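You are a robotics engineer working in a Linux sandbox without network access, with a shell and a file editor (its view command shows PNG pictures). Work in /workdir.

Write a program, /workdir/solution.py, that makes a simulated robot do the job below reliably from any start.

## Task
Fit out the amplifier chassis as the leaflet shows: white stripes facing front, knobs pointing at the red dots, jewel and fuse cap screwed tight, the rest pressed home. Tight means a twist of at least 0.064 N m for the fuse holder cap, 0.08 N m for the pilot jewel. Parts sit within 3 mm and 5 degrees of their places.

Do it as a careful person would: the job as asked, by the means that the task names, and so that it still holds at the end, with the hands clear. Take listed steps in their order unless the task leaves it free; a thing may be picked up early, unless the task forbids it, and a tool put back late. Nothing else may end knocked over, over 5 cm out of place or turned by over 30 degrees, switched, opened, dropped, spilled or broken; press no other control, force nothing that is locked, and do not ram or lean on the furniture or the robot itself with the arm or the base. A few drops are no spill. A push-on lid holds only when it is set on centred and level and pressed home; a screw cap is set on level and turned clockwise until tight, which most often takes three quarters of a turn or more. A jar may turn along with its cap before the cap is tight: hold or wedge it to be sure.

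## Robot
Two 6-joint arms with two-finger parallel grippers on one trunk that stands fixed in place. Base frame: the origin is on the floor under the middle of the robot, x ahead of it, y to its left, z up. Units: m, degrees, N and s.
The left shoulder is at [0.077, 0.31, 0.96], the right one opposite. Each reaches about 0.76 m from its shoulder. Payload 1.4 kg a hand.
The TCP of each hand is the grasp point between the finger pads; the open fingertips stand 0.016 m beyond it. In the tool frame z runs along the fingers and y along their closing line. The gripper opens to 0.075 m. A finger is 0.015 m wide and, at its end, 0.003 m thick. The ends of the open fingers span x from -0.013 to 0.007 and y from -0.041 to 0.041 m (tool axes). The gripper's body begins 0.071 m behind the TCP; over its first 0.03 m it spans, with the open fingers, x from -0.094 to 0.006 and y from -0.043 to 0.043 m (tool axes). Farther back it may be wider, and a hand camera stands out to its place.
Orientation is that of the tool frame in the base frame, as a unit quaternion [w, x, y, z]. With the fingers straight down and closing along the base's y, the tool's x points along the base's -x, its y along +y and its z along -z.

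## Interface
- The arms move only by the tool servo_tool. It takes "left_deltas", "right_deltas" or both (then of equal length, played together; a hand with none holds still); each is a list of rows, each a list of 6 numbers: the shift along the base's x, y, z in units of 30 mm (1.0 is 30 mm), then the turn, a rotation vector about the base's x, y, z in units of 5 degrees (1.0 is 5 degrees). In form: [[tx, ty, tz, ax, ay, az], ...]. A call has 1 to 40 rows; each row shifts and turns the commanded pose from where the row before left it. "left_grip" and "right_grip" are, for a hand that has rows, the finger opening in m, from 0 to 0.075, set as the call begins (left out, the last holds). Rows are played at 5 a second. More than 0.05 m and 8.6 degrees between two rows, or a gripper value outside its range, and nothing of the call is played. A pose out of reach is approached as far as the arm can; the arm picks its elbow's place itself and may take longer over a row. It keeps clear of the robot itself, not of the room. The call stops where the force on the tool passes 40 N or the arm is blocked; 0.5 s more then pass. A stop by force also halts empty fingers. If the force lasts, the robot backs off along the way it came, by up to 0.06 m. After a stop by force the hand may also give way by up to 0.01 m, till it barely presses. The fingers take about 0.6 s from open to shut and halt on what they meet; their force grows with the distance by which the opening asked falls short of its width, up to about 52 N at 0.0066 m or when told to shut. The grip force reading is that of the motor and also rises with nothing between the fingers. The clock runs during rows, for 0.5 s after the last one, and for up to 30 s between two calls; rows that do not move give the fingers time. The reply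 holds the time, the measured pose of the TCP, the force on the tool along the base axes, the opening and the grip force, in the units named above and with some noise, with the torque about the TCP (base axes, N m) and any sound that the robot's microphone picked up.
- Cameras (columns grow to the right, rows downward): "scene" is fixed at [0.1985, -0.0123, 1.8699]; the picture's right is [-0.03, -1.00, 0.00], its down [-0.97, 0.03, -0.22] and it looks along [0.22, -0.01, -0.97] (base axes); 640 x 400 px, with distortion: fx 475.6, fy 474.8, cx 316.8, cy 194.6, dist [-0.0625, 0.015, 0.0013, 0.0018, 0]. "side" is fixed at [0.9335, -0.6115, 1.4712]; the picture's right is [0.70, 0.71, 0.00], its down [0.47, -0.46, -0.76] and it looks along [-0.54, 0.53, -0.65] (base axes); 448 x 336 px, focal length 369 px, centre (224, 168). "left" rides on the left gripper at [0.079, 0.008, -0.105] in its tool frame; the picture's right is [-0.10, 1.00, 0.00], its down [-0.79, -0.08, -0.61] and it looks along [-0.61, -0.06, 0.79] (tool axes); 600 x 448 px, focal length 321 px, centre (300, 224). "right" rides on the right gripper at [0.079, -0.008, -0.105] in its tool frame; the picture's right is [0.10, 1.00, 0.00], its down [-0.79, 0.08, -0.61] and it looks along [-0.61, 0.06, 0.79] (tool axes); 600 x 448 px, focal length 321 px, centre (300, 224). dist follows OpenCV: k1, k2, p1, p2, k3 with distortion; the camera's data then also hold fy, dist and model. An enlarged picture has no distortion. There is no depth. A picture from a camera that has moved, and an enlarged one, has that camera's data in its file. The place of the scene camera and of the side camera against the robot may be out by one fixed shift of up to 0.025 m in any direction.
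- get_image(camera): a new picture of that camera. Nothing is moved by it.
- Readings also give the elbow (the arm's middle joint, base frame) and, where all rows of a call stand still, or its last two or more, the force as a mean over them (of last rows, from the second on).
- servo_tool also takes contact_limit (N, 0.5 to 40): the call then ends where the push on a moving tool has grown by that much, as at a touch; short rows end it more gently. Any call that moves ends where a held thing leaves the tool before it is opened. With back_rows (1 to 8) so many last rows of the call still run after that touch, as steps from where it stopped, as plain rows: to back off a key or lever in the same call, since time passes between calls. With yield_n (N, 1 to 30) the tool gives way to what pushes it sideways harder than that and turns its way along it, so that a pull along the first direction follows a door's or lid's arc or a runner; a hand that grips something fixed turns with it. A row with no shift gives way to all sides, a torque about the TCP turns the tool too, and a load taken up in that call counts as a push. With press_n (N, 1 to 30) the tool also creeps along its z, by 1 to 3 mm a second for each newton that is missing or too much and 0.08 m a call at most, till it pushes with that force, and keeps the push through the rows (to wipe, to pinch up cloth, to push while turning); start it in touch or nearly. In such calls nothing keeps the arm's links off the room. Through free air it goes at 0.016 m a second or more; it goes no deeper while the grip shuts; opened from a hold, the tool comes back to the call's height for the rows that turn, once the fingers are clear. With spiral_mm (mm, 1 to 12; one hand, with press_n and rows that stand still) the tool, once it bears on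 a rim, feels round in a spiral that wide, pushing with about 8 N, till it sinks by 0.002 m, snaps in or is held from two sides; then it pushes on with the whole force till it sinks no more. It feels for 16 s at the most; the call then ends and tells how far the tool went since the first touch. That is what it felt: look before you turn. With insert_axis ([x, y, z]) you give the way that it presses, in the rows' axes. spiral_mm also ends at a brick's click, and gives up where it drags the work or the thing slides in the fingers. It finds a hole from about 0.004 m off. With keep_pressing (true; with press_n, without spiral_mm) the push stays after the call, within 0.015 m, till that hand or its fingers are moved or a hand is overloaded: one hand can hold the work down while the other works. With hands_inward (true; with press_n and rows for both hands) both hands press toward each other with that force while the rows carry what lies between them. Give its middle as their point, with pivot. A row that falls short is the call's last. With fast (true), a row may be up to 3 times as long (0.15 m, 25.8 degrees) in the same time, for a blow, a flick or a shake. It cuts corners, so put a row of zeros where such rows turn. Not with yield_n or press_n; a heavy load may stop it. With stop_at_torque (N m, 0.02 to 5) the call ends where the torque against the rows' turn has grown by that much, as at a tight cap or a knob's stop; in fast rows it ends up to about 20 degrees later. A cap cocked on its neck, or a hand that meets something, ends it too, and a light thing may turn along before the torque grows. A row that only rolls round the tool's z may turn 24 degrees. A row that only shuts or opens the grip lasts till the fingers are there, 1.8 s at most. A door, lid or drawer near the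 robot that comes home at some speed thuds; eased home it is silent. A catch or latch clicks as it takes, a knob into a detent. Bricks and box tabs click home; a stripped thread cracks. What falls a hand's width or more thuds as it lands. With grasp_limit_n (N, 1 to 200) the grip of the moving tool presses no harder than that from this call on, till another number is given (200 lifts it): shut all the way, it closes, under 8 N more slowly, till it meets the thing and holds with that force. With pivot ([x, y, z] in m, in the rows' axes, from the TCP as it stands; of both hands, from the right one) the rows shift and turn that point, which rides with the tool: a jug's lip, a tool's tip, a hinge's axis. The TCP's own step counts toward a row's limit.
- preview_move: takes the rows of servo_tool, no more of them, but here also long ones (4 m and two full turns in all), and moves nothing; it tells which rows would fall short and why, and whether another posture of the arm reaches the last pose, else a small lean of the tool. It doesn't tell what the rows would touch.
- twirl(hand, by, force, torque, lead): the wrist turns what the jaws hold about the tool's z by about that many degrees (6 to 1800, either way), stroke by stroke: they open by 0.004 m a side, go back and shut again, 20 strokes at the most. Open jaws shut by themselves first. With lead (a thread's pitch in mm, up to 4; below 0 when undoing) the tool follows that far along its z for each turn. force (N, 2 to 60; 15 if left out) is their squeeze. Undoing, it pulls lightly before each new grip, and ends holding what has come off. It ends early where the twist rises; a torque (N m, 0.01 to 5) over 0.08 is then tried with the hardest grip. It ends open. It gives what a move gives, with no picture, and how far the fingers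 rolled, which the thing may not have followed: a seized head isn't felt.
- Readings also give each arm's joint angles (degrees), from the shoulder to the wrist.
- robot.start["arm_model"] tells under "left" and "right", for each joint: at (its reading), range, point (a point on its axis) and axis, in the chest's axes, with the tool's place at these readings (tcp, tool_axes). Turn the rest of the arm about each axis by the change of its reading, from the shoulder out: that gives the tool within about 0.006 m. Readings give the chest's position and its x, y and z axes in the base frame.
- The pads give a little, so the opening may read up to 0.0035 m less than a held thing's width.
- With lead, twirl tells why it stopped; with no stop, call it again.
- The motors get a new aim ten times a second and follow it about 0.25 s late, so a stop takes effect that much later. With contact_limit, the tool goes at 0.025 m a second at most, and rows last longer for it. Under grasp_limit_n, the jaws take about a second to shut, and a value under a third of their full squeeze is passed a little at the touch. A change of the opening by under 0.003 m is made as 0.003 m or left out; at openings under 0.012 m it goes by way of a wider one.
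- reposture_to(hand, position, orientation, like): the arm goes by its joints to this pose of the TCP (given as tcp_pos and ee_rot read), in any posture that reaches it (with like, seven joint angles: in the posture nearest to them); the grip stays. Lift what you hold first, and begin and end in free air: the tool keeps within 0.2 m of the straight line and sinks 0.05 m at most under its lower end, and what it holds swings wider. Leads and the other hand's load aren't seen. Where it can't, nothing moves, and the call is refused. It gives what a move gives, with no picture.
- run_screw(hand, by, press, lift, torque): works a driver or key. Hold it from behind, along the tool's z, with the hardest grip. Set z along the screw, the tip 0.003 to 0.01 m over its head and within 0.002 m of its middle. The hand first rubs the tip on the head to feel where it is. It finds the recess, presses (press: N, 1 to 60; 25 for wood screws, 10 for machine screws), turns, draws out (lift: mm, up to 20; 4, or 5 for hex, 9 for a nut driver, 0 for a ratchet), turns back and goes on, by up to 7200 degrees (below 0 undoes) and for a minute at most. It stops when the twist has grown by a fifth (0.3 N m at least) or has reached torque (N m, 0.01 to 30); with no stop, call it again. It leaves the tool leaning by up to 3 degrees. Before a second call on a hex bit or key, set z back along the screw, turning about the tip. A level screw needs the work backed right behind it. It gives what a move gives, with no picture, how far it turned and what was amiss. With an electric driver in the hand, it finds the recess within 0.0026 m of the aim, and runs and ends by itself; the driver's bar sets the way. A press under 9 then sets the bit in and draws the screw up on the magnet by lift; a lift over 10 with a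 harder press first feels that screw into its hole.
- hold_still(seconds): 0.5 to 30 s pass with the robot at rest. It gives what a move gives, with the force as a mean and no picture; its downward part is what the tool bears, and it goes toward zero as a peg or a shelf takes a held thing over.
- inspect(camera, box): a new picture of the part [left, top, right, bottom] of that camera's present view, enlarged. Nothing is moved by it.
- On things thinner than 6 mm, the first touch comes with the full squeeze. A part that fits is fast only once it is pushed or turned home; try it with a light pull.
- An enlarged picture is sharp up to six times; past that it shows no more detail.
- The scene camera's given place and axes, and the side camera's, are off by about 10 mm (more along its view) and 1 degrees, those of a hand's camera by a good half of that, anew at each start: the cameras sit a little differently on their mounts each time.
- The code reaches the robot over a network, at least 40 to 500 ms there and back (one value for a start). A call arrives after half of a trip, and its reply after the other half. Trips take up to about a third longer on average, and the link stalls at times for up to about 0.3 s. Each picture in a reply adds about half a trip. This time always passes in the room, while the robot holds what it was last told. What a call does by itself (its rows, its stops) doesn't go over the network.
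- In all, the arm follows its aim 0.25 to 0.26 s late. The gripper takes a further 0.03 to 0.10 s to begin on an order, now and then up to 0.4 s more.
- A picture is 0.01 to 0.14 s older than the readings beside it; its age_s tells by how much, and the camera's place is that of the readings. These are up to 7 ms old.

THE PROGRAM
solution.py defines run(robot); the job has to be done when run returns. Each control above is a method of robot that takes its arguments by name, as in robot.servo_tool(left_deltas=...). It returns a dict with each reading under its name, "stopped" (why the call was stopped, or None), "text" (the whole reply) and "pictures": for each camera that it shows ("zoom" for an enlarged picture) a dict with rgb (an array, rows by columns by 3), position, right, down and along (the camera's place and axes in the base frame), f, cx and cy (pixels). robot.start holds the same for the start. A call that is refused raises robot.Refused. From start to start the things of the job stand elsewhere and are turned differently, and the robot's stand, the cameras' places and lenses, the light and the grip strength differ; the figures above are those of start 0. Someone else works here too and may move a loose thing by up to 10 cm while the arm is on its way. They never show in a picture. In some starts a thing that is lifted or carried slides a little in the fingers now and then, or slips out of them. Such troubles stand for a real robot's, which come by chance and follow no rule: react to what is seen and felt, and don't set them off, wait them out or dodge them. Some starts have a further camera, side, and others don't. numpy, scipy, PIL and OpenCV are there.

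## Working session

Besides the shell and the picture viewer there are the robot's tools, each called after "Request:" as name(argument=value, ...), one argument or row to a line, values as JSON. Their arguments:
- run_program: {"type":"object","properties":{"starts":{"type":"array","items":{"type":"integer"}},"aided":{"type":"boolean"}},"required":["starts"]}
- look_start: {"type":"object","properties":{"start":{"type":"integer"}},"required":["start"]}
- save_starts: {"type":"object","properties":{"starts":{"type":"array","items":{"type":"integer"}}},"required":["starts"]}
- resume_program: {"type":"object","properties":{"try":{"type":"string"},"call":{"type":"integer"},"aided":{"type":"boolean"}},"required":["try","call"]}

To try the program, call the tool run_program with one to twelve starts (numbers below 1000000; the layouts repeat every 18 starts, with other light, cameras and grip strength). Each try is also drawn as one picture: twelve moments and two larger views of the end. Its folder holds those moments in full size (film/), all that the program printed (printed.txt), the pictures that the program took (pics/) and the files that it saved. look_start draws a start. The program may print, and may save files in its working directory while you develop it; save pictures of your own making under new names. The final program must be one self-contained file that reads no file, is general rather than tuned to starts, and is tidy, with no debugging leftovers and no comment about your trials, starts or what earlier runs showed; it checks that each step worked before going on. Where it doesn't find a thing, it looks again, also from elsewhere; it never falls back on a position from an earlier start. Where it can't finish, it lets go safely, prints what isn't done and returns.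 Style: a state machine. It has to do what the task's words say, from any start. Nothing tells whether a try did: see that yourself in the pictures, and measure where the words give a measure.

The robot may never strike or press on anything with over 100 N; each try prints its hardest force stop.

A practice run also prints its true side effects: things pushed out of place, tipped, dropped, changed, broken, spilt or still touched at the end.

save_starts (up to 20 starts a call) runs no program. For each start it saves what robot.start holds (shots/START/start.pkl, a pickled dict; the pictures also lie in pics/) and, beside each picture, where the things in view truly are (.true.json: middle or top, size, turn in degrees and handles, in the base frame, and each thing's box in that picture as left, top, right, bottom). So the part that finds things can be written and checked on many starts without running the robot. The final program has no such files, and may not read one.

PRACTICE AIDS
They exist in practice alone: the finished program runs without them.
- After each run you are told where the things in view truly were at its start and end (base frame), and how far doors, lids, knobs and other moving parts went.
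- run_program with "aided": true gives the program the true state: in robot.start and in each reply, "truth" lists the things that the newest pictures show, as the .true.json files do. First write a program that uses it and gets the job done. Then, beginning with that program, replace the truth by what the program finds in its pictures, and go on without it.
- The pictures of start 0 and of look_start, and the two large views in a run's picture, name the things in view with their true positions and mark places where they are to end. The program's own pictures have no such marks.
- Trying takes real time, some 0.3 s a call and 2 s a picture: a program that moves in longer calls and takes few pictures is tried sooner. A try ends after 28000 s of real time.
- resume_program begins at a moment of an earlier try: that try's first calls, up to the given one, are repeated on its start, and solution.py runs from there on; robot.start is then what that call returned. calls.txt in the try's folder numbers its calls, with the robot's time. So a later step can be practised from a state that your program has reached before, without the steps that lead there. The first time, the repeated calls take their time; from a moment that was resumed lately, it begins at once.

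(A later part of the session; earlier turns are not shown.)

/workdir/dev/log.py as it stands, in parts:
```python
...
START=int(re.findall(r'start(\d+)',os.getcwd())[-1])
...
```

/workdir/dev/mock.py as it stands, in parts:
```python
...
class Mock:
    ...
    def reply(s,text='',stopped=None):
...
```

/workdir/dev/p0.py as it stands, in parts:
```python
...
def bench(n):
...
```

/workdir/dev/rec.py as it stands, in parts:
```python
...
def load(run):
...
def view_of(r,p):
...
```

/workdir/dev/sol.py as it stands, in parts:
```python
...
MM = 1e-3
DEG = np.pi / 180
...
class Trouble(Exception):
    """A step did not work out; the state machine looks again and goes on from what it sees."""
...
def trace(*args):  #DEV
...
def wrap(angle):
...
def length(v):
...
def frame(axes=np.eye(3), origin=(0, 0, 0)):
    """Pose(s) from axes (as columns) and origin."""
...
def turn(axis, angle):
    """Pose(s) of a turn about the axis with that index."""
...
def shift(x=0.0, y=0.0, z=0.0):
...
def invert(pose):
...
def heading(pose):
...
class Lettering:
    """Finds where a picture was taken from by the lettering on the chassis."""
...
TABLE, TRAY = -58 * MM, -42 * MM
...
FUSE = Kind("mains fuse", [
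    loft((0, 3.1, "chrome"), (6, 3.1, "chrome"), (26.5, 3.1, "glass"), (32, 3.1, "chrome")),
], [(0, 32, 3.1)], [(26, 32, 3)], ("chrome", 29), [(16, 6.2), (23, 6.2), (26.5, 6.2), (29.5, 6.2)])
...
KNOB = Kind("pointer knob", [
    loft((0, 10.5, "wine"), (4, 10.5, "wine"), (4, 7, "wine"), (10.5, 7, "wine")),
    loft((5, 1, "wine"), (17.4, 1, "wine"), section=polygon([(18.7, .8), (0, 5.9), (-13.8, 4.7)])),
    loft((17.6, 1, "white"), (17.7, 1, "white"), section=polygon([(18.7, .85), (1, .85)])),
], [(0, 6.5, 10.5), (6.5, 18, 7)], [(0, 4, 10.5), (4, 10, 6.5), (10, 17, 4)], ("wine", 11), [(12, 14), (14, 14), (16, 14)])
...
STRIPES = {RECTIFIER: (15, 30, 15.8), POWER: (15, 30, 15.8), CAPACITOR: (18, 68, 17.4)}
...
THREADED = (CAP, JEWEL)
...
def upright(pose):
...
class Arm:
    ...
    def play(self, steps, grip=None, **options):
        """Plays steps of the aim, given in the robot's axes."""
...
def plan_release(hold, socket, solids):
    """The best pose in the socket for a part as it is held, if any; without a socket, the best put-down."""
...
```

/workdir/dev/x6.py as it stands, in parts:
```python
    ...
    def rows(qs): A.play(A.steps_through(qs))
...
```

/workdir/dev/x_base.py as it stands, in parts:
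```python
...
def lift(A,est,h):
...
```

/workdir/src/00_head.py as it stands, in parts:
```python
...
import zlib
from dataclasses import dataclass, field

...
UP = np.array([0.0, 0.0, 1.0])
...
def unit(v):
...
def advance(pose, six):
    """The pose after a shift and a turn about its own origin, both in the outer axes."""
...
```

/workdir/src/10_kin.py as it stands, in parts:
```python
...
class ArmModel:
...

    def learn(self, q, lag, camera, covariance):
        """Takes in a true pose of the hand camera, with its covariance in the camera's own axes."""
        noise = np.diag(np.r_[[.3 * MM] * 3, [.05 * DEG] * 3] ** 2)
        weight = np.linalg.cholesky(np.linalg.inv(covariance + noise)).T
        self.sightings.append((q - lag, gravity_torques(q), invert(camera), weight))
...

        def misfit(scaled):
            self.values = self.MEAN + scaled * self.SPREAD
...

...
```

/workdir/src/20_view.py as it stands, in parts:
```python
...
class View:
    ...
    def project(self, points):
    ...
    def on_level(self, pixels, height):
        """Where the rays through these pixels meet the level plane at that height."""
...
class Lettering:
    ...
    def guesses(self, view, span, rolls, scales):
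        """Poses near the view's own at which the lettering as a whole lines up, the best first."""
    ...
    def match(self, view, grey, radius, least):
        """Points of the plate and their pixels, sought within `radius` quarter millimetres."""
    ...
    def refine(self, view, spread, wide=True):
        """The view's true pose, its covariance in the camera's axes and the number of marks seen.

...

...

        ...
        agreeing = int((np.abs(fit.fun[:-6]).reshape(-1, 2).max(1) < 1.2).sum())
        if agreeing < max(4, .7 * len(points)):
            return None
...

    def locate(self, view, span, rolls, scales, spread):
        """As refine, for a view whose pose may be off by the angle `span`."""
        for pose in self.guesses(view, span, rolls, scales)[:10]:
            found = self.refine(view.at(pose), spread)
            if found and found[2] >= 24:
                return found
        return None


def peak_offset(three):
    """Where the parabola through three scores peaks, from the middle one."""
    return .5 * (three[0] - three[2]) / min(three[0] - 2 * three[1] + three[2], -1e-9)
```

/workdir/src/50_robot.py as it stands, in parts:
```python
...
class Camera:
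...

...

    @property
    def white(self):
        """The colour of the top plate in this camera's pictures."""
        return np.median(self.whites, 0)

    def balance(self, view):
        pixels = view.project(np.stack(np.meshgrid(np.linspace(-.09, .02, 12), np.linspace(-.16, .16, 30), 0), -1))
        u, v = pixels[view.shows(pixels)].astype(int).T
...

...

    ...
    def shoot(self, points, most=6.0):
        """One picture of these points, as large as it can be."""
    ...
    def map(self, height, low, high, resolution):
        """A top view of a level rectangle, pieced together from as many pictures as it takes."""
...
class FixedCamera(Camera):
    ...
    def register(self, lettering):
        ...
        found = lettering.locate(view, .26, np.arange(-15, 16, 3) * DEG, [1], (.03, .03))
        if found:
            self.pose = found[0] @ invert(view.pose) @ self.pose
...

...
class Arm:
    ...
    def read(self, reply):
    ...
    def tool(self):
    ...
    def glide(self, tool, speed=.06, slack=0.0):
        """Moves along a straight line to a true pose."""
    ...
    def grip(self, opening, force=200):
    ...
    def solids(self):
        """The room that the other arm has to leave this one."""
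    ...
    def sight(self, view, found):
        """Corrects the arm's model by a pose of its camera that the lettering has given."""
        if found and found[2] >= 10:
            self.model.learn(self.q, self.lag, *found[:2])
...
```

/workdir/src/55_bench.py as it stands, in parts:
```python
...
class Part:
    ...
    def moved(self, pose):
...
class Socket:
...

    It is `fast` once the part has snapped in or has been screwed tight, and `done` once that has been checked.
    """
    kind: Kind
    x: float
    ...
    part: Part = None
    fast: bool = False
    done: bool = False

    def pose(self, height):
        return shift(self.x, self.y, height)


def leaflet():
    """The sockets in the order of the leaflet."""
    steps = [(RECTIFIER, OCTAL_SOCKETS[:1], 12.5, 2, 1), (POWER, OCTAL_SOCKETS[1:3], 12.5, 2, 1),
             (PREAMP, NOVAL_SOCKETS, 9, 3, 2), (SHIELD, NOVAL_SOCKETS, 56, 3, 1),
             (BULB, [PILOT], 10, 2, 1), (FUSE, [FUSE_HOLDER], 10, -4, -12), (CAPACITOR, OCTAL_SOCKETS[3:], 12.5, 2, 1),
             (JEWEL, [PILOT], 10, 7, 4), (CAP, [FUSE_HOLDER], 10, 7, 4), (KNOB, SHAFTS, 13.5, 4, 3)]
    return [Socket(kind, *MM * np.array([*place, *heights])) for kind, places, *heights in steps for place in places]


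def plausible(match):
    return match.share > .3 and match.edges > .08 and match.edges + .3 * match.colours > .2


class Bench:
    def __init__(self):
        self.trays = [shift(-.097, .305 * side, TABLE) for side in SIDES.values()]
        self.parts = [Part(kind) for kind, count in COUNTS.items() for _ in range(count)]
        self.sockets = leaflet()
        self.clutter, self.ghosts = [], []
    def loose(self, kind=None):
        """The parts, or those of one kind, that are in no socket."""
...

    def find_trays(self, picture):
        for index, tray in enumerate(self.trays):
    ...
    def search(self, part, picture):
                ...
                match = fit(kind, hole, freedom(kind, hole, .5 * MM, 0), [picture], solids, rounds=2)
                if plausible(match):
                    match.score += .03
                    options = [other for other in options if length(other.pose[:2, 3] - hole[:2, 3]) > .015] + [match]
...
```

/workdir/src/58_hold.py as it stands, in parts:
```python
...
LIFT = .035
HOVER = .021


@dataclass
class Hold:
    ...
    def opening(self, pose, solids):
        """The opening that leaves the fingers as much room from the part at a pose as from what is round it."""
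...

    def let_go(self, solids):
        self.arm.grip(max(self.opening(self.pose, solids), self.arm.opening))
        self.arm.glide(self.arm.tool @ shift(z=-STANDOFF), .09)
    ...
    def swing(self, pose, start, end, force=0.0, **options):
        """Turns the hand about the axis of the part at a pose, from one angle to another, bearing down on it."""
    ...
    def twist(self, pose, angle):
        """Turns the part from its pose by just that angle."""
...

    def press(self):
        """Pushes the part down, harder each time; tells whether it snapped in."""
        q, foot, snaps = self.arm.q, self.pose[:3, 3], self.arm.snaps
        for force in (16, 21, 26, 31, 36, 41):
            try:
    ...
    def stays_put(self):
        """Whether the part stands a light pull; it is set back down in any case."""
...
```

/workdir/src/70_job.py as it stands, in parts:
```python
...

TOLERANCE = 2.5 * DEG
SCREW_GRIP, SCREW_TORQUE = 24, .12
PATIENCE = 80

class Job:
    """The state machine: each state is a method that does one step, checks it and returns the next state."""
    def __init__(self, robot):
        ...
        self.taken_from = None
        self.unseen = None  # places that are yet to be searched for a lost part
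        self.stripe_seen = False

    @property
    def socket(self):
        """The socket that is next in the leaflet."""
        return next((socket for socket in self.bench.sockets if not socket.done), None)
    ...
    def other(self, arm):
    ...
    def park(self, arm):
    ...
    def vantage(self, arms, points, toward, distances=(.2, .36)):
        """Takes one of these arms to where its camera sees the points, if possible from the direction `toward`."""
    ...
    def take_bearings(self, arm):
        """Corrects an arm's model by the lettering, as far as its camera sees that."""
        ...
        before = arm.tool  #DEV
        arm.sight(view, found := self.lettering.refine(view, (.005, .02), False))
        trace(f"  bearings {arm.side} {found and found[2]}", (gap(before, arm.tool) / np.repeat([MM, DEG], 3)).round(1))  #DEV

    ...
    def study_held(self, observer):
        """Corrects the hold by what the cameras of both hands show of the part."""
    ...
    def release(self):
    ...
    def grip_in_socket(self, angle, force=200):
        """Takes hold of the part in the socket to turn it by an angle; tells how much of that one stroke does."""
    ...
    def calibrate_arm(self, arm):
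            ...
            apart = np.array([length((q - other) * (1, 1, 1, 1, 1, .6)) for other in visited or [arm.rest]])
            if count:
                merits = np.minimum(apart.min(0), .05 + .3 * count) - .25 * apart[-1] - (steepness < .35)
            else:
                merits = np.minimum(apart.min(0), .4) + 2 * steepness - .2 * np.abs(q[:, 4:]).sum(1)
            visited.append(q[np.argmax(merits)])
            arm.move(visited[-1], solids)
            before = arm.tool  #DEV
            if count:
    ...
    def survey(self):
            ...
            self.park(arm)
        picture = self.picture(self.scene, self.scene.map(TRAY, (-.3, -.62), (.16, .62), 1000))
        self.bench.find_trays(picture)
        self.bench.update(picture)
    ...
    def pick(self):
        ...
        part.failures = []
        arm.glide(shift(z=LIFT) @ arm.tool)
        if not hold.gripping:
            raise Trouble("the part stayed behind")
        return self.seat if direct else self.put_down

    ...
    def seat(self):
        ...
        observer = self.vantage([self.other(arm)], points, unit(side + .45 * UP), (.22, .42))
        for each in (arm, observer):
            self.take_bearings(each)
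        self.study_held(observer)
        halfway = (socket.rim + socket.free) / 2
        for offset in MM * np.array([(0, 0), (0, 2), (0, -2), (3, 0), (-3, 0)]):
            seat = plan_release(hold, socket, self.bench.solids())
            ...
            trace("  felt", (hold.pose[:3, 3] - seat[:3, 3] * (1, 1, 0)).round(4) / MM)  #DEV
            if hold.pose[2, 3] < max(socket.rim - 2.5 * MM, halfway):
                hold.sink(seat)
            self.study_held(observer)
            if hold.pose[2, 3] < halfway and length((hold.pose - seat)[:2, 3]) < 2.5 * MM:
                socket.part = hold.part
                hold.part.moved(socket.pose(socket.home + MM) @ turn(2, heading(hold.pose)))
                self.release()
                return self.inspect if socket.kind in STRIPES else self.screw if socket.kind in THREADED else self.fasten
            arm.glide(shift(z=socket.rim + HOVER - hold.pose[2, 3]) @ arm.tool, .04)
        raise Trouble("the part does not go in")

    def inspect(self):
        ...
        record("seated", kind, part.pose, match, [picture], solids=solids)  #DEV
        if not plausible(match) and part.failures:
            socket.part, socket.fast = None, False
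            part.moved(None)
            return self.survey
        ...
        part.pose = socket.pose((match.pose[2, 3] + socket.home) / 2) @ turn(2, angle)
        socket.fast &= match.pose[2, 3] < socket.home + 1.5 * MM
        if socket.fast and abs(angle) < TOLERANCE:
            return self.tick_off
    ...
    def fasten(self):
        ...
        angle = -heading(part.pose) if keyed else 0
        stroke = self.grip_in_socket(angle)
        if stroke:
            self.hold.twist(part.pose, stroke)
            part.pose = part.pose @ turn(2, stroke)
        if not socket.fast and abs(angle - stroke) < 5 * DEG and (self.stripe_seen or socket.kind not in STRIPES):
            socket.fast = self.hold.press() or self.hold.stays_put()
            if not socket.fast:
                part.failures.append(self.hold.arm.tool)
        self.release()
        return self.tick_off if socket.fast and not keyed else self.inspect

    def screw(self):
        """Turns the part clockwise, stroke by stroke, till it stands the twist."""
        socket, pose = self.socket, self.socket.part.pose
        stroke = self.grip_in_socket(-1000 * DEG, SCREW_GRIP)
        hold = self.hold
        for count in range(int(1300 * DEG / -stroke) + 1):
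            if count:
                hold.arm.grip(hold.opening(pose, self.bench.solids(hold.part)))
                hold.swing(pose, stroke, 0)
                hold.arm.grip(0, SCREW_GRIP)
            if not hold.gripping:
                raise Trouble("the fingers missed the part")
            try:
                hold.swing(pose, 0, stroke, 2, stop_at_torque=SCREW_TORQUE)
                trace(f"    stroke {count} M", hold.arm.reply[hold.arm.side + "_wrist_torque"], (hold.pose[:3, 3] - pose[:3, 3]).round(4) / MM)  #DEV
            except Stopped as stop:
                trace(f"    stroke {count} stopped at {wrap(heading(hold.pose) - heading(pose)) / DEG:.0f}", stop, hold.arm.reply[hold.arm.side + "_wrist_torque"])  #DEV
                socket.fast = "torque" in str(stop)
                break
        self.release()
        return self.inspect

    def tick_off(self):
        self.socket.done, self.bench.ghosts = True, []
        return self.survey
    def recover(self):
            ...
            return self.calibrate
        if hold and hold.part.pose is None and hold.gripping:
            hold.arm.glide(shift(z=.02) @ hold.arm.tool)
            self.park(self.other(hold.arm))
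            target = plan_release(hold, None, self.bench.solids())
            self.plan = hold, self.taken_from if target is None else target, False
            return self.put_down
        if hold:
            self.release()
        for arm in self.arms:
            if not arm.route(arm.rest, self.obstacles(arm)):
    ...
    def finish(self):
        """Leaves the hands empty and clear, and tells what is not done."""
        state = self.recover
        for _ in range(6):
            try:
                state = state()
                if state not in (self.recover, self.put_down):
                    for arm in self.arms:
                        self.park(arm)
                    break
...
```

```bash
cd /workdir; python3 - <<'EOF'
def edit(p,*pairs):
    s=open(p).read()
    for a,b in pairs:
        assert s.count(a)==1,(p,a,s.count(a)); s=s.replace(a,b)
    open(p,'w').write(s)
edit('src/10_kin.py',('''    def learn(self, q, lag''','''    def reframe(self, motion):
        """Takes the model over into another frame."""
        self.nominal_base = motion @ self.nominal_base
        self.sightings = [(q, torques, seen @ invert(motion), weight) for q, torques, seen, weight in self.sightings]

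    def learn(self, q, lag'''))
edit('src/20_view.py',('if agreeing < max(4, .7 * len(points)):','if agreeing < max(10, .7 * len(points)):'),
('''    def locate(self, view, span, rolls, scales, spread):
        """As refine, for a view whose pose may be off by the angle `span`."""
        for pose in self.guesses(view, span, rolls, scales)[:10]:
            found = self.refine(view.at(pose), spread)
            if found and found[2] >= 24:
                return found
        return None
''','''    def locate(self, view, span, rolls, scales, spread):
        """As refine, for a view whose pose may be off by the angle `span`."""
        for pose in self.guesses(view, span, rolls, scales)[:10]:
            found = self.refine(view.at(pose), spread)
            if found and found[2] >= 24:
                return found
        return None

    def drift(self, view):
        """How the chassis has slid on the table since the pose of the view was found; None if it has not."""
        found = self.refine(view, (.01, .01), False) or self.locate(view, .12, np.arange(-30, 31, 3) * DEG, [1], (.03, .03))
        ends = np.array([(-.03, -.15, 0), (-.03, .15, 0)])
        slid = view.on_level(view.at(found[0]).project(ends), 0) if found else ends
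        trace("  drift", found and found[2], ((slid - ends)[:, :2] / MM).round(1).tolist())  #DEV
        if length(slid - ends).max() < MM:
            return None
        x, y, _ = slid[1] - slid[0]
        return shift(*slid.mean(0)) @ turn(2, np.arctan2(-x, y)) @ shift(*-ends.mean(0))
'''))
edit('src/50_robot.py',('if found and found[2] >= 10:','if found:'))
edit('src/55_bench.py',('''    fast: bool = False
    done: bool = False
''','''    fast: bool = False
    done: bool = False
    turned: float = 0.0
    play: float = 0.0
'''),
('''    It is `fast` once the part has snapped in or has been screwed tight, and `done` once that has been checked.
''','''    It is `fast` once the part has snapped in or has been screwed tight, and `done` once that has been checked.
    `turned` is how far the part has been screwed in or was last twisted, and `play` how much of a twist gets lost.
'''),
('''    def pose(self, height):
        return shift(self.x, self.y, height)
''','''    def pose(self, height):
        return shift(self.x, self.y, height)

    def holds(self, pose):
        """Whether a part at that pose is in the socket."""
        return upright(pose) and pose[2, 3] < (self.rim + self.free) / 2 and np.hypot(*pose[:2, 3] - (self.x, self.y)) < 3 * MM

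    def take(self, part, pose):
        self.part, self.turned, part.failures = part, 0.0, []
        part.moved(self.pose(self.home + MM) @ turn(2, heading(pose)))
'''),
('''def plausible(match):
    return match.share > .3 and match.edges > .08 and match.edges + .3 * match.colours > .2
''','''def plausible(match):
    """Whether a match is good enough to tell that a part is there."""
    return match.share > .3 and match.edges > .08 and match.edges + .3 * match.colours > .2


def sharp(match):
    """Whether a match is good enough to place a part that is known to be there."""
    return match.share > .15 and match.edges > .11
'''),
('''    def find_trays(self''','''    def reframe(self, motion):
        """Takes what is not on the chassis over into another frame."""
        self.trays, self.ghosts = [motion @ tray for tray in self.trays], []
        for part in self.loose():
            part.moved(None if part.pose is None else motion @ part.pose)

    def find_trays(self'''))
edit('src/58_hold.py',('''    @property
    def gripping(self):''','''    @property
    def slant(self):
        """The angle between the fingers and the part's axis."""
        return np.arccos(np.clip(-self.tool[2, 2], -1, 1))

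    @property
    def gripping(self):'''),
('''    def let_go(self, solids):
        self.arm.grip(''','''    def lift(self, height):
        """Raises the hand; tells whether the part came along."""
        start = self.arm.tool
        self.arm.glide(shift(z=height) @ start)
        return self.arm.tool[2, 3] > start[2, 3] + .6 * height and self.gripping

    def let_go(self, solids):
        if self.arm.opening == 0:
            self.width = max(self.width, self.arm.width + MM)
        self.arm.grip('''),
('''    def press(self):
        """Pushes the part down, harder each time; tells whether it snapped in."""
        q, foot, snaps = self.arm.q, self.pose[:3, 3], self.arm.snaps
        for force in (16, 21, 26, 31, 36, 41):''','''    def press(self, forces=(16, 21, 26, 31, 36, 41)):
        """Pushes the part down, harder each time; tells whether it snapped in."""
        q, foot, snaps = self.arm.q, self.pose[:3, 3], self.arm.snaps
        for force in forces:'''),
('''    def press(self, forces''','''    def resists(self, pose, stroke):
        """Turns the part on till its twist rises; tells whether it did so at once."""
        try:
            self.swing(pose, 0, stroke, 2, stop_at_torque=SCREW_TORQUE)
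        except Stopped as stop:
            trace(f"    stopped at {wrap(heading(self.pose) - heading(pose)) / DEG:.0f}", stop)  #DEV
            return "torque" in str(stop) and abs(wrap(heading(self.pose) - heading(pose))) < 25 * DEG
        return False

    def press(self, forces'''),
('HOVER = .021\n','HOVER = .021\nSCREW_GRIP, SCREW_TORQUE = 30, .11\n'))
edit('src/70_job.py',('''TOLERANCE = 2.5 * DEG
SCREW_GRIP, SCREW_TORQUE = 24, .12
''','''TOLERANCE = 2.8 * DEG
THREAD = 1120 * DEG  # a little more than it takes; the rest is lost as the part slips in the fingers
'''),
('''        if plausible(match):
            hold.tool = invert''','''        if sharp(match):
            hold.tool = invert'''),
('''        arm.sight(view, found := self.lettering.refine(view, (.005, .02), False))
        trace(f"  bearings {arm.side} {found and found[2]}", ''','''        arm.sight(view, self.lettering.refine(view, (.005, .02), False))
        trace(f"  bearings {arm.side} {len(arm.model.sightings)}", '''),
('''            if count:
                view = arm.camera.shoot(self.lettering.points)
                arm.sight(view, self.lettering.refine(view, (.015, .05)))
            else:
                view = arm.camera.take(arm.camera.whole.centre, 1.05)
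                arm.sight(view, self.lettering.locate(view, .3, np.arange(-8, 9, 4) * DEG, [.92, 1, 1.08], (.03, .1)))
''','''            view = arm.camera.shoot(self.lettering.points) if count else arm.camera.take(arm.camera.whole.centre, 1.05)
            found = self.lettering.refine(view, (.015, .05)) if count else None
            arm.sight(view, found or self.lettering.locate(view, .3, np.arange(-8, 9, 4) * DEG, [.92, 1, 1.08], (.03, .1)))
'''),
('''        picture = self.picture(self.scene, self.scene.map(TRAY, (-.3, -.62), (.16, .62), 1000))
''','''        view = self.scene.map(TRAY, (-.3, -.62), (.16, .62), 1000)
        drift = self.lettering.drift(view)
        if drift is not None:
            self.scene.pose, view = invert(drift) @ self.scene.pose, view.at(invert(drift) @ view.pose)
            for known in (self.bench, *(arm.model for arm in self.arms)):
                known.reframe(invert(drift))
        picture = self.picture(self.scene, view)
'''),
('''        self.unseen = None
        self.plan = plan_carry''','''        self.unseen = None
        for part in parts:
            if self.socket.holds(part.pose):
                self.socket.take(part, part.pose)
                return self.inspect
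        self.plan = plan_carry'''),
('''        arm.glide(shift(z=LIFT) @ arm.tool)
        if not hold.gripping:
            raise Trouble("the part stayed behind")
''','''        if not hold.lift(LIFT):
            part.moved(self.taken_from)
            raise Trouble("the part stayed behind")
'''),
('''        for each in (arm, observer):
            self.take_bearings(each)
        self.study_held(observer)
        halfway = (socket.rim + socket.free) / 2
''','''        self.take_bearings(observer)
        self.study_held(observer)
'''),
('''< max(socket.rim - 2.5 * MM, halfway):''','''< max(socket.rim - 2.5 * MM, (socket.rim + socket.free) / 2):'''),
('''            if hold.pose[2, 3] < halfway and length((hold.pose - seat)[:2, 3]) < 2.5 * MM:
                socket.part = hold.part
                hold.part.moved(socket.pose(socket.home + MM) @ turn(2, heading(hold.pose)))
                self.release()
                return self.inspect if socket.kind in STRIPES else self.screw if socket.kind in THREADED else self.fasten
            arm.glide(shift(z=socket.rim + HOVER - hold.pose[2, 3]) @ arm.tool, .04)
        raise Trouble("the part does not go in")
''','''            if socket.holds(hold.pose) or not hold.lift(socket.rim + HOVER - hold.pose[2, 3]):
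                break
        if not socket.holds(hold.pose):
            raise Trouble("the part does not go in")
        socket.take(hold.part, hold.pose)
        aligned = socket.kind is not KNOB or abs(heading(hold.pose)) < 8 * DEG
        if socket.kind in (*STRIPES, *THREADED, FUSE) or hold.slant > 60 * DEG or not aligned:
            self.release()
        return self.inspect if socket.kind in STRIPES else self.screw if socket.kind in THREADED else self.fasten
'''),
('''        if not plausible(match) and part.failures:
            socket.part, socket.fast = None, False
''','''        if len(part.failures) > (3 if sharp(match) else 0):
            socket.part, socket.fast, part.failures = None, False, []
'''),
('''        socket.fast &= match.pose[2, 3] < socket.home + 1.5 * MM
''','''        socket.fast &= match.pose[2, 3] < socket.home + (1.5 if kind in THREADED else 2.2) * MM
'''),
('''        stroke = self.grip_in_socket(angle)
        if stroke:
            self.hold.twist(part.pose, stroke)
            part.pose = part.pose @ turn(2, stroke)
        if not socket.fast and abs(angle - stroke) < 5 * DEG and (self.stripe_seen or socket.kind not in STRIPES):
            socket.fast = self.hold.press() or self.hold.stays_put()
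            if not socket.fast:
''','''        socket.play = np.clip(socket.play + angle * np.sign(socket.turned), 0, 10 * DEG)
        stroke = angle if self.hold else self.grip_in_socket(angle + np.sign(angle) * socket.play)
        socket.turned = stroke * socket.fast
        if abs(stroke) > .5 * DEG:
            self.hold.twist(part.pose, stroke)
            part.pose = part.pose @ turn(2, stroke - np.sign(stroke) * socket.play)
        if socket.kind is FUSE:
            self.hold.press([12])
            socket.fast = True
        elif not socket.fast and abs(angle - stroke) < 5 * DEG and (self.stripe_seen or socket.kind not in STRIPES):
            socket.fast = self.hold.press() or self.hold.stays_put()
            if not socket.fast:
'''),
('''        return self.tick_off if socket.fast and not keyed else self.inspect
''','''        return self.tick_off if socket.fast and not keyed and socket.kind is not FUSE else self.inspect
'''))
s=open('src/70_job.py').read()
a=s.index('    def screw(self):'); b=s.index('    def tick_off')
s=s[:a]+'''    def screw(self):
        """Turns the part clockwise, stroke by stroke, down its whole thread and on till it stands the twist."""
        socket, pose = self.socket, self.socket.part.pose
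        stroke = self.grip_in_socket(-THREAD, SCREW_GRIP)
        hold, at, tries = self.hold, 0, 0
        while not socket.fast and tries < 4:
            if at or socket.turned >= THREAD:
                hold.arm.grip(hold.opening(pose, self.bench.solids(hold.part)))
                hold.swing(pose, at, 0)
                hold.arm.grip(0, SCREW_GRIP)
            if not hold.gripping:
                raise Trouble("the fingers missed the part")
            if socket.turned < THREAD:
                at = max(stroke, socket.turned - THREAD - DEG)
                hold.swing(pose, 0, at, 2)
                socket.turned -= at
            else:
                socket.fast, tries = hold.resists(pose, stroke), tries + 1
                at = stroke / 2 + wrap(heading(hold.pose) - heading(pose) - stroke / 2)
            trace(f"    screwed {socket.turned / DEG:.0f} M", hold.arm.reply[hold.arm.side + "_wrist_torque"], (hold.pose[:3, 3] - pose[:3, 3]).round(4) / MM)  #DEV
        self.release()
        return self.inspect

'''+s[b:]
a=s.index('        if hold and hold.part.pose is None and hold.gripping:'); b=s.index('        if hold:\n            self.release()')
s=s[:a]+'''        if hold and hold.part.pose is None and hold.gripping:
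            socket, foot = self.socket, hold.pose[:3, 3]
            over = np.hypot(*foot[:2] - (socket.x, socket.y)) < .02
            if hold.lift(max(.02, over * (socket.rim + HOVER - foot[2]))):
                self.park(self.other(hold.arm))
                target = plan_release(hold, None, self.bench.solids())
                self.plan = hold, self.taken_from if target is None else target, False
                return self.put_down
'''+s[b:]
open('src/70_job.py','w').write(s)
EOF
cat dev/build.py; cat dev/only.py; sed -n 1,80p dev/mock.py | cut -c1-220
```

```text
"""build.py [main.py] : concatenates src/ (+ dev logging unless 'final') into solution.py and dev/sol.py"""
import sys,glob,base64,zlib,textwrap,re,numpy as np
def source():
    s=''.join(open(f).read() for f in sorted(glob.glob('/workdir/src/*.py')))
    ink=np.load('/workdir/dev/ink_b.npy')>.45
    b=base64.b64encode(zlib.compress(np.packbits(ink).tobytes(),9)).decode()
    s=s.replace('@@LETTERING@@','\n'.join(textwrap.wrap(b,116)))
    for m in set(re.findall(r'@@(\w+)@@',s)): s=s.replace(f'@@{m}@@',open(f'/workdir/dev/{m}.txt').read().strip())
    return s
if __name__=='__main__':
    s=source(); open('/workdir/dev/sol.py','w').write(s)
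    if sys.argv[1:]==['final']:
        s=''.join(l for l in s.splitlines(True) if '#DEV' not in l)
        s=re.sub(r'\n{4,}','\n\n\n',s); open('/workdir/solution.py','w').write(s.rstrip()+'\n')
    elif sys.argv[1:]:
        for f in sys.argv[1:]: s+='\n'+open('/workdir/dev/'+f).read()
        open('/workdir/solution.py','w').write(s)
    print(len(s.splitlines()),'lines')
ONLY={0:[0,1],19:[3,6],22:[9,12],24:[10,13],25:[11,14],26:[14,15,16]}
"kinematic dry run of the job: no vision, perfect arm"
from data import *
import sol, traceback, collections
from multiprocessing import Pool
from scipy.spatial.transform import Rotation as Rot
cv2.setNumThreads(1)
from f4 import small
sol.STIFFNESS=sol.STIFFNESS*30
BN=pickle.load(open('bench.pkl','rb')); S0=pickle.load(open('/workdir/shots/0/start.pkl','rb'))
class Mock:
    class Refused(Exception): pass
    def __init__(s):
        s.start=S0; s.n=0; s.t=0; s.w={k:.075 for k in SIDES}; s.aim={}; s.turned=0
        for k in SIDES:
            w,*v=S0[k+'_ee_rot']; s.aim[k]=frame(Rot.from_quat([*v,w]).as_matrix(),S0[k+'_tcp_pos'])
    def reply(s,text='',stopped=None):
        s.n+=1; r=dict(text=text,stopped=stopped,t=s.t)
        for k in SIDES:
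            x=Rot.from_matrix(s.aim[k][:3,:3]).as_quat(); r[k+'_ee_rot']=[x[3],*x[:3]]; r[k+'_tcp_pos']=s.aim[k][:3,3]; r[k+'_grip_width']=s.w[k]; r[k+'_joint angles']=[0]*7; r[k+'_wrist_torque']=[0,0,0]
        return r
    def servo_tool(s,**o):
        stop=None
        for k in SIDES:
            if k+'_deltas' in o:
                rows=np.array(o[k+'_deltas'])*Arm.ROW; m=3 if o.get('fast') else 1
                assert len(rows)<=40 and length(rows[:,:3]).max()<.05*m and length(rows[:,3:]).max()<8.6*DEG*m
                for r in rows: s.aim[k]=advance(s.aim[k],r)
                s.t+=.2*len(rows)+.7
                q=inverse(invert(shift(.06,.3*SIDES[k],.96))@s.aim[k])
                if joint_room(q)<-1*DEG and not o.get('fast'): sol.trace('!! limit',k,(q/DEG).round())
                if k+'_grip' in o: s.w[k]=o[k+'_grip'] or (s.job.hold.width-.001 if s.job.hold else 0); s.t+=.5
                if 'stop_at_torque' in o:
                    s.turned+=abs(rows[:,5].sum())
                    if s.turned>1075*DEG: stop='torque'; s.turned=0
        return s.reply('heard: snap' if o.get('fast') else '',stop)
    def reposture_to(s,**o): return s.reply()
    def inspect(s,camera,box):
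        s.t+=.2; p=dict(S0['pictures'][camera])
        if camera in SIDES:
            a=s.job.arms[list(SIDES).index(camera)]; T=s.aim[camera]@a.model.nominal_mount
            p.update(position=T[:3,3],right=T[:3,0],down=T[:3,1],along=T[:3,2])
        r=s.reply(); r['pictures']=dict(zoom=p); return r
def one(n):
    sol.print=lambda *a:None
    s=survey(n); R=Mock(); J=R.job=Job(R); B=J.bench; log=[]; sol.trace=lambda *a:log.append(' '.join(map(str,a))); rng=np.random.default_rng(n)
    true=shift(-.585,-s['yc'],-.797)
    J.scene.pose=true@J.scene.whole.pose; J.scene.register=lambda L:True; J.scene.map=lambda *a:s['table']
    for c in (J.scene,*[a.camera for a in J.arms]): c.whites=[s['white']]
    J.lettering.refine=lambda v,*a:(v.pose,np.eye(6)*1e-8,30); J.lettering.locate=J.lettering.refine
    B.trays=BN[n]['trays']; B.parts=[Part(KINDS[k],p) for k,p in BN[n]['parts']]; B.find_clutter(Picture(small(s['table'],.625),s['white']))
    B.find_trays=B.find_clutter=lambda p:None; mem={}
    def update(p):
        for part in B.loose():
            if part.pose is None and part in mem: part.moved(mem.pop(part))
    B.update=update
    pd=sol.plan_drag
    def drag(arms,g,part,b):
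        r=pd(arms,g,part,b)
        if r: mem[part]=shift(*r[2]*.92)@part.pose
        return r
    sol.plan_drag=drag
    good=lambda p:Match(p,1,.5,.5,1)
    sol.fit=lambda kind,g,*a,**k:good(g); B.refit=lambda part,pics:good(part.pose); B.search=lambda *a:None
    seen={}
    def st(kind,pose,*a):
        if J.socket not in seen: seen[J.socket]=1; a=rng.uniform(-3.1,3.1); return wrap(a-heading(pose)) if abs(a)<1.2 else None
        return 0 if J.stripe_seen else rng.uniform(-1,1)
    sol.stripe_turn=st
    t0=time.process_time()
    try: J.run()
    except Exception: log.append('!!'+traceback.format_exc()[-500:])
    sol.plan_drag=pd
    T=collections.Counter(); last=None
    for l in log:
        if l.startswith('=='):
            t=float(l.split('t=')[1])
            if last: T[last[0]]+=t-last[1]
            last=l.split()[1],t
    out=[]; cur=''
    for l in log:
```

```bash
cd /workdir; cat > dev/ed.py <<'EOF'
def edit(p,*pairs):
    p='/workdir/'+p; s=open(p).read()
    for a,b in pairs:
        assert s.count(a)==1,(p,a,s.count(a)); s=s.replace(a,b)
    open(p,'w').write(s)
def between(p,a,b,new):
    p='/workdir/'+p; s=open(p).read(); i=s.index(a); j=s.index(b,i+1) if b else len(s); open(p,'w').write(s[:i]+new+s[j:])
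EOF
cd dev; python3 - <<'EOF'
from ed import *
edit('src/58_hold.py',('start[2, 3] + .6 * height and','start[2, 3] + 8 * MM and'))
edit('src/70_job.py',('if hold.lift(max(.02, over * (socket.rim + HOVER - foot[2]))):','if hold.lift(max(.025, over * (socket.rim + HOVER - foot[2]))) or not over:'),
('''                state = self.recover
        undone''','''                state = self.recover
        if self.hold:
            with suppress(Trouble, self.robot.Refused):
                self.hold.arm.play([np.r_[-.01 * UP, 0, 0, 0]] * 40, contact_limit=8)
            with suppress(Trouble, self.robot.Refused):
                self.release()
        undone'''))
edit('src/00_head.py',('from dataclasses','from contextlib import suppress\nfrom dataclasses'))
edit('dev/mock.py',('J.lettering.locate=J.lettering.refine','J.lettering.locate=J.lettering.refine; J.lettering.drift=lambda v:None'),
("""                    s.turned+=abs(rows[:,5].sum())
                    if s.turned>1075*DEG: stop='torque'; s.turned=0
""","""                    stop='torque'
                    for r in rows[::-1]: s.aim[k]=advance(s.aim[k],-r)
"""))
open('/workdir/dev/only.py','w').write('''ONLY={0:[14,15,16],19:[10,13],22:[9,12],20:[3,6,14],25:[11,9,12],29:[9,10,12,13]}
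if START==19:
    _cal=Job.calibrate
    def calibrate(self):
        r=_cal(self)
        arm=self.vantage(self.arms,np.array([[.16,0,.1]]),unit(np.array([-1,0,.4])),(.3,.5))
        for y in (.14,0,-.14):
            for z in (.2,.05): arm.camera.shoot(np.array([(.15+.27*z,y+a,z+b) for a in(-.09,.09) for b in(-.08,.08)]))
        return r
    Job.calibrate=calibrate
''')
EOF
cd ..; python3 dev/build.py log.py only.py; cat > dev/dr.py <<'EOF'
from rec import *
import time
L=Lettering(); sol.trace=print
for run in ['025_start25','025_start0','025_start24']:
    done=set()
    for r in load(run):
        p=r['pics'][0]
        if isinstance(p['tag'],str) and p['tag'] not in done:
            done.add(p['tag']); t=time.time(); d=L.drift(view_of(r,p)); print(run,p['tag'],None if d is None else ((d[:2,3]/MM).round(1),round(heading(d)/DEG,1)),[( (t['p']/MM).round(),t['yaw']) for t in r['truths'] if 'chassis' in t['name']],round(time.time()-t,1))
EOF
cd dev; export OMP_NUM_THREADS=1 OPENBLAS_NUM_THREADS=1; python3 dr.py | cut -c1-150; python3 mock.py 0 29 | tail -n 8 | cut -c1-400
```

```text
2361 lines
  drift 63 [[-0.2, -0.0], [-0.1, -0.0]]
025_start25 map153.jpg None [] 0.1
  drift 64 [[-0.2, -0.0], [-0.1, -0.0]]
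025_start25 map309.jpg None [] 0.1
  drift 63 [[-0.1, -0.0], [-0.1, -0.0]]
025_start25 map392.jpg None [] 0.1
  drift 62 [[-0.2, -0.0], [-0.1, 0.0]]
025_start25 map545.jpg None [] 0.1
  drift 63 [[-47.9, -33.3], [-80.6, -35.1]]
025_start25 map580.jpg (array([-64.4, -30.9]), np.float64(6.3)) [] 0.4
  drift 62 [[-47.9, -33.2], [-80.6, -35.1]]
025_start25 map591.jpg (array([-64.4, -30.9]), np.float64(6.3)) [] 0.4
  drift 63 [[-48.0, -33.2], [-80.6, -35.0]]
025_start25 map616.jpg (array([-64.5, -30.9]), np.float64(6.2)) [] 0.4
  drift 62 [[-48.0, -33.2], [-80.6, -35.0]]
025_start25 map637.jpg (array([-64.5, -30.9]), np.float64(6.2)) [] 0.4
  drift 62 [[-0.1, -0.1], [-0.1, -0.1]]
025_start0 map54.jpg None [] 0.1
  drift 64 [[-0.0, 0.0], [-0.0, 0.0]]
025_start24 map59.jpg None [] 0.1
  drift 64 [[-0.0, 0.0], [-0.0, 0.0]]
025_start24 map178.jpg None [] 0.1
  drift 64 [[-0.0, 0.0], [-0.0, 0.0]]
025_start24 map239.jpg None [] 0.1
0 done 17 t=1511 calls 848 cpu 40 calibrate:73 survey:138 choose:6 pick:266 put_down:54 seat:433 inspect:43 fasten:263 tick_off:0 screw:225
29 done 17 t=1544 calls 884 cpu 40 calibrate:75 survey:143 choose:3 pick:261 seat:488 inspect:42 fasten:242 tick_off:0 put_down:51 screw:235
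```

Request:
run_program(
  starts=[0,19,22,20,25,29],
  aided=true,
)

```text
start 0: the program ran to its end; ended at 273 s after 178 calls; force stops 0; side effects: none; picture: runs/026_start0/film.png
truly, at the start (base frame, m): mains fuse middle [0.463, -0.195, 0.761], turned -90.0 degrees; rectifier tube middle [0.415, 0.473, 0.758], turned -171.0 degrees; power tube middle [0.681, 0.33, 0.755], turned -14.0 degrees; power tube middle [0.503, 0.31, 0.791], turned -90.0 degrees; preamp tube middle [0.413, 0.415, 0.779], turned -90.0 degrees; preamp tube middle [0.339, 0.452, 0.75], turned 62.0 degrees; preamp tube middle [0.636, 0.457, 0.75], turned 100.0 degrees; tube shield middle [0.597, -0.23, 0.77], turned -65.0 degrees; tube shield middle [0.695, -0.286, 0.754], turned 127.0 degrees; tube shield middle [0.472, -0.409, 0.754], turned 22.0 degrees; can capacitor middle [0.503, 0.4, 0.786], turned -90.0 degrees; pilot bulb middle [0.463, -0.275, 0.76], turned -90.0 degrees; fuse holder cap middle [0.388, -0.233, 0.766], turned 76.0 degrees; pilot jewel middle [0.403, -0.3, 0.772], turned -90.0 degrees; pointer knob middle [0.525, -0.195, 0.765], turned -90.0 degrees; pointer knob middle [0.525, -0.255, 0.765], turned -90.0 degrees
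truly, at the end (base frame, m): rectifier tube middle [0.415, 0.473, 0.758], turned -171.0 degrees; power tube middle [0.681, 0.33, 0.755], turned -14.0 degrees; power tube middle [0.503, 0.31, 0.791], turned -90.0 degrees; preamp tube middle [0.413, 0.415, 0.779], turned -90.0 degrees; preamp tube middle [0.339, 0.452, 0.75], turned 62.0 degrees; preamp tube middle [0.636, 0.457, 0.75], turned 100.0 degrees; tube shield middle [0.597, -0.23, 0.77], turned -65.0 degrees; tube shield middle [0.695, -0.286, 0.754], turned 127.0 degrees; tube shield middle [0.472, -0.409, 0.754], turned 22.0 degrees; can capacitor middle [0.503, 0.4, 0.786], turned -90.0 degrees; pilot bulb middle [0.463, -0.275, 0.76], turned -90.0 degrees; fuse holder cap middle [0.388, -0.233, 0.766], turned 76.0 degrees; pilot jewel middle [0.403, -0.3, 0.772], turned -90.0 degrees; pointer knob middle [0.525, -0.086, 0.81], turned -89.0 degrees; pointer knob middle [0.526, 0.038, 0.81], turned -90.0 degrees; pointer knob middle [0.525, -0.024, 0.81], turned -91.0 degrees
The chassis is fitted out.

start 19: the program ran to its end; ended at 343 s after 205 calls; force stops 0; side effects: none; picture: runs/026_start19/film.png
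truly, at the start (base frame, m): mains fuse middle [0.463, -0.245, 0.761], turned -90.0 degrees; rectifier tube middle [0.611, 0.492, 0.759], turned -83.0 degrees; power tube middle [0.687, 0.291, 0.755], turned 169.0 degrees; power tube middle [0.503, 0.26, 0.791], turned -90.0 degrees; preamp tube middle [0.336, 0.335, 0.75], turned -102.0 degrees; preamp tube middle [0.486, 0.441, 0.75], turned 138.0 degrees; preamp tube middle [0.442, 0.44, 0.75], turned 171.0 degrees; tube shield middle [0.685, -0.276, 0.754], turned -159.0 degrees; tube shield middle [0.615, -0.224, 0.769], turned 2.0 degrees; tube shield middle [0.582, -0.418, 0.754], turned 9.0 degrees; can capacitor middle [0.503, 0.35, 0.786], turned -90.0 degrees; fuse holder cap middle [0.422, -0.263, 0.766], turned -90.0 degrees; pilot jewel middle [0.406, -0.334, 0.767], turned 64.0 degrees; pointer knob middle [0.525, -0.245, 0.765], turned -90.0 degrees; pointer knob middle [0.525, -0.305, 0.765], turned -90.0 degrees; pointer knob middle [0.525, -0.365, 0.765], turned -90.0 degrees
truly, at the end (base frame, m): rectifier tube middle [0.611, 0.492, 0.759], turned -83.0 degrees; power tube middle [0.687, 0.291, 0.755], turned 169.0 degrees; power tube middle [0.503, 0.26, 0.791], turned -90.0 degrees; preamp tube middle [0.336, 0.335, 0.75], turned -102.0 degrees; preamp tube middle [0.486, 0.441, 0.75], turned 138.0 degrees; preamp tube middle [0.442, 0.44, 0.75], turned 171.0 degrees; tube shield middle [0.685, -0.276, 0.754], turned -159.0 degrees; tube shield middle [0.615, -0.224, 0.769], turned 2.0 degrees; tube shield middle [0.582, -0.418, 0.754], turned 9.0 degrees; can capacitor middle [0.503, 0.35, 0.786], turned -90.0 degrees; fuse holder cap middle [0.517, 0.15, 0.812], turned -6.0 degrees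; pilot jewel middle [0.406, -0.334, 0.768], turned 65.0 degrees; pointer knob middle [0.525, -0.245, 0.765], turned -90.0 degrees; pointer knob middle [0.525, -0.305, 0.765], turned -90.0 degrees; pointer knob middle [0.525, -0.365, 0.765], turned -90.0 degrees
The chassis is fitted out.

start 22: the program ran to its end; ended at 336 s after 181 calls; force stops 0; side effects: none; picture: runs/026_start22/film.png
truly, at the start (base frame, m): mains fuse middle [0.463, -0.195, 0.761], turned -90.0 degrees; rectifier tube middle [0.583, 0.4, 0.801], turned -90.0 degrees; power tube middle [0.68, 0.327, 0.755], turned 169.0 degrees; power tube middle [0.503, 0.31, 0.791], turned -90.0 degrees; preamp tube middle [0.356, 0.486, 0.75], turned 130.0 degrees; preamp tube middle [0.412, 0.468, 0.75], turned 61.0 degrees; preamp tube middle [0.643, 0.446, 0.75], turned -1.0 degrees; tube shield middle [0.677, -0.228, 0.754], turned 63.0 degrees; tube shield middle [0.596, -0.167, 0.769], turned -131.0 degrees; tube shield middle [0.346, -0.366, 0.754], turned -178.0 degrees; can capacitor middle [0.503, 0.4, 0.786], turned -90.0 degrees; pilot bulb middle [0.463, -0.275, 0.76], turned -90.0 degrees; fuse holder cap middle [0.403, -0.215, 0.766], turned -90.0 degrees; pilot jewel middle [0.403, -0.3, 0.772], turned -90.0 degrees; pointer knob middle [0.525, -0.195, 0.765], turned -90.0 degrees; pointer knob middle [0.525, -0.255, 0.765], turned -90.0 degrees
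truly, at the end (base frame, m): rectifier tube middle [0.583, 0.4, 0.801], turned -90.0 degrees; power tube middle [0.68, 0.327, 0.755], turned 169.0 degrees; power tube middle [0.503, 0.31, 0.791], turned -90.0 degrees; preamp tube middle [0.356, 0.486, 0.75], turned 130.0 degrees; preamp tube middle [0.412, 0.468, 0.75], turned 61.0 degrees; preamp tube middle [0.643, 0.446, 0.75], turned -1.0 degrees; tube shield middle [0.677, -0.228, 0.754], turned 63.0 degrees; tube shield middle [0.596, -0.167, 0.769], turned -131.0 degrees; tube shield middle [0.346, -0.366, 0.754], turned -178.0 degrees; can capacitor middle [0.503, 0.4, 0.786], turned -90.0 degrees; fuse holder cap middle [0.403, -0.215, 0.766], turned -90.0 degrees; pilot jewel middle [0.523, 0.125, 0.818], turned -58.0 degrees; pointer knob middle [0.525, -0.195, 0.765], turned -90.0 degrees; pointer knob middle [0.525, -0.255, 0.765], turned -90.0 degrees; pointer knob middle [0.525, -0.315, 0.765], turned -90.0 degrees
The chassis is fitted out.

start 20: the program ran to its end; ended at 515 s after 274 calls; force stops 0; side effects: none; picture: runs/026_start20/film.png
truly, at the start (base frame, m): rectifier tube middle [0.561, 0.368, 0.794], turned 51.0 degrees; power tube middle [0.672, 0.161, 0.755], turned -107.0 degrees; power tube middle [0.503, 0.21, 0.791], turned -90.0 degrees; preamp tube middle [0.427, 0.388, 0.75], turned 134.0 degrees; preamp tube middle [0.488, 0.373, 0.75], turned -176.0 degrees; preamp tube middle [0.638, 0.373, 0.75], turned 11.0 degrees; tube shield middle [0.685, -0.347, 0.753], turned -1.0 degrees; tube shield middle [0.629, -0.366, 0.765], turned -38.0 degrees; tube shield middle [0.542, -0.525, 0.754], turned 45.0 degrees; can capacitor middle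 [0.503, 0.3, 0.786], turned -90.0 degrees; pilot bulb middle [0.453, -0.376, 0.76], turned -94.0 degrees; fuse holder cap middle [0.397, -0.312, 0.766], turned -94.0 degrees; pilot jewel middle [0.389, -0.412, 0.767], turned 118.0 degrees; pointer knob middle [0.521, -0.3, 0.765], turned -94.0 degrees; pointer knob middle [0.517, -0.36, 0.765], turned -94.0 degrees; pointer knob middle [0.513, -0.42, 0.765], turned -94.0 degrees
truly, at the end (base frame, m): rectifier tube middle [0.561, 0.368, 0.794], turned 51.0 degrees; power tube middle [0.672, 0.161, 0.755], turned -107.0 degrees; power tube middle [0.503, 0.21, 0.791], turned -90.0 degrees; preamp tube middle [0.583, -0.03, 0.829], turned 160.0 degrees; preamp tube middle [0.488, 0.373, 0.75], turned -176.0 degrees; preamp tube middle [0.638, 0.373, 0.75], turned 11.0 degrees; tube shield middle [0.685, -0.347, 0.753], turned -1.0 degrees; tube shield middle [0.629, -0.366, 0.765], turned -38.0 degrees; tube shield middle [0.583, -0.03, 0.83], turned 165.0 degrees; can capacitor middle [0.503, 0.3, 0.786], turned -90.0 degrees; pilot bulb middle [0.453, -0.376, 0.76], turned -94.0 degrees; fuse holder cap middle [0.397, -0.312, 0.766], turned -94.0 degrees; pilot jewel middle [0.389, -0.412, 0.767], turned 118.0 degrees; pointer knob middle [0.521, -0.3, 0.765], turned -94.0 degrees; pointer knob middle [0.525, -0.062, 0.81], turned -91.0 degrees; pointer knob middle [0.513, -0.42, 0.765], turned -94.0 degrees
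The chassis is fitted out.

start 25: the program ran to its end; ended at 676 s after 455 calls; force stops 0; side effects: none; picture: runs/026_start25/film.png
truly, at the start (base frame, m): mains fuse middle [0.446, -0.205, 0.761], turned -88.0 degrees; rectifier tube middle [0.547, 0.485, 0.758], turned 176.0 degrees; power tube middle [0.674, 0.332, 0.755], turned 146.0 degrees; power tube middle [0.486, 0.305, 0.791], turned -88.0 degrees; preamp tube middle [0.4, 0.483, 0.75], turned 27.0 degrees; preamp tube middle [0.395, 0.347, 0.779], turned -88.0 degrees; preamp tube middle [0.397, 0.287, 0.779], turned -88.0 degrees; tube shield middle [0.668, -0.202, 0.753], turned 171.0 degrees; tube shield middle [0.626, -0.176, 0.763], turned 63.0 degrees; tube shield middle [0.557, -0.452, 0.754], turned -57.0 degrees; can capacitor middle [0.483, 0.395, 0.786], turned -88.0 degrees; pilot bulb middle [0.45, -0.285, 0.76], turned -88.0 degrees; fuse holder cap middle [0.398, -0.213, 0.766], turned 160.0 degrees; pilot jewel middle [0.391, -0.312, 0.772], turned -88.0 degrees; pointer knob middle [0.509, -0.202, 0.765], turned -88.0 degrees; pointer knob middle [0.496, -0.249, 0.765], turned 60.0 degrees
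truly, at the end (base frame, m): mains fuse middle [0.447, -0.205, 0.761], turned -88.0 degrees; rectifier tube middle [0.547, 0.485, 0.758], turned 176.0 degrees; power tube middle [0.674, 0.332, 0.755], turned 146.0 degrees; power tube middle [0.486, 0.304, 0.791], turned -88.0 degrees; preamp tube middle [0.4, 0.483, 0.75], turned 27.0 degrees; preamp tube middle [0.395, 0.346, 0.779], turned -88.0 degrees; preamp tube middle [0.397, 0.286, 0.779], turned -88.0 degrees; tube shield middle [0.668, -0.203, 0.753], turned 170.0 degrees; tube shield middle [0.626, -0.176, 0.763], turned 63.0 degrees; tube shield middle [0.557, -0.452, 0.754], turned -57.0 degrees; can capacitor middle [0.573, 0.174, 0.839], turned -90.0 degrees; pilot bulb middle [0.523, 0.125, 0.812], turned -4.0 degrees; fuse holder cap middle [0.398, -0.213, 0.766], turned 160.0 degrees; pilot jewel middle [0.523, 0.125, 0.818], turned -43.0 degrees; pointer knob middle [0.509, -0.202, 0.765], turned -88.0 degrees; pointer knob middle [0.496, -0.248, 0.765], turned 60.0 degrees
The chassis is fitted out.

start 29: the program ran to its end; ended at 739 s after 461 calls; force stops 0; side effects: none; picture: runs/026_start29/film.png
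truly, at the start (base frame, m): mains fuse middle [0.463, -0.295, 0.761], turned -90.0 degrees; rectifier tube middle [0.583, 0.3, 0.801], turned -90.0 degrees; power tube middle [0.671, 0.213, 0.755], turned 180.0 degrees; power tube middle [0.503, 0.21, 0.791], turned -90.0 degrees; preamp tube middle [0.537, 0.376, 0.75], turned -135.0 degrees; preamp tube middle [0.468, 0.388, 0.75], turned 76.0 degrees; preamp tube middle [0.383, 0.364, 0.75], turned 100.0 degrees; tube shield middle [0.665, -0.357, 0.754], turned -138.0 degrees; tube shield middle [0.657, -0.308, 0.753], turned -86.0 degrees; tube shield middle [0.327, -0.424, 0.761], turned -142.0 degrees; can capacitor middle [0.503, 0.3, 0.786], turned -90.0 degrees; pilot bulb middle [0.463, -0.375, 0.76], turned -90.0 degrees; fuse holder cap middle [0.403, -0.315, 0.766], turned -90.0 degrees; pilot jewel middle [0.389, -0.385, 0.767], turned -115.0 degrees; pointer knob middle [0.525, -0.295, 0.765], turned -90.0 degrees; pointer knob middle [0.525, -0.355, 0.765], turned -90.0 degrees
truly, at the end (base frame, m): rectifier tube middle [0.583, 0.3, 0.801], turned -90.0 degrees; power tube middle [0.671, 0.213, 0.755], turned 180.0 degrees; power tube middle [0.503, 0.21, 0.791], turned -90.0 degrees; preamp tube middle [0.537, 0.376, 0.75], turned -135.0 degrees; preamp tube middle [0.468, 0.388, 0.75], turned 76.0 degrees; preamp tube middle [0.383, 0.364, 0.75], turned 100.0 degrees; tube shield middle [0.665, -0.357, 0.754], turned -138.0 degrees; tube shield middle [0.657, -0.308, 0.753], turned -86.0 degrees; tube shield middle [0.318, -0.424, 0.753], turned -84.0 degrees; can capacitor middle [0.503, 0.3, 0.786], turned -90.0 degrees; fuse holder cap middle [0.517, 0.1, 0.812], turned 72.0 degrees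; pilot jewel middle [0.523, 0.025, 0.818], turned 140.0 degrees; pointer knob middle [0.525, -0.295, 0.765], turned -90.0 degrees; pointer knob middle [0.525, -0.355, 0.765], turned -90.0 degrees; pointer knob middle [0.521, -0.399, 0.765], turned 73.0 degrees
The chassis is fitted out.
```

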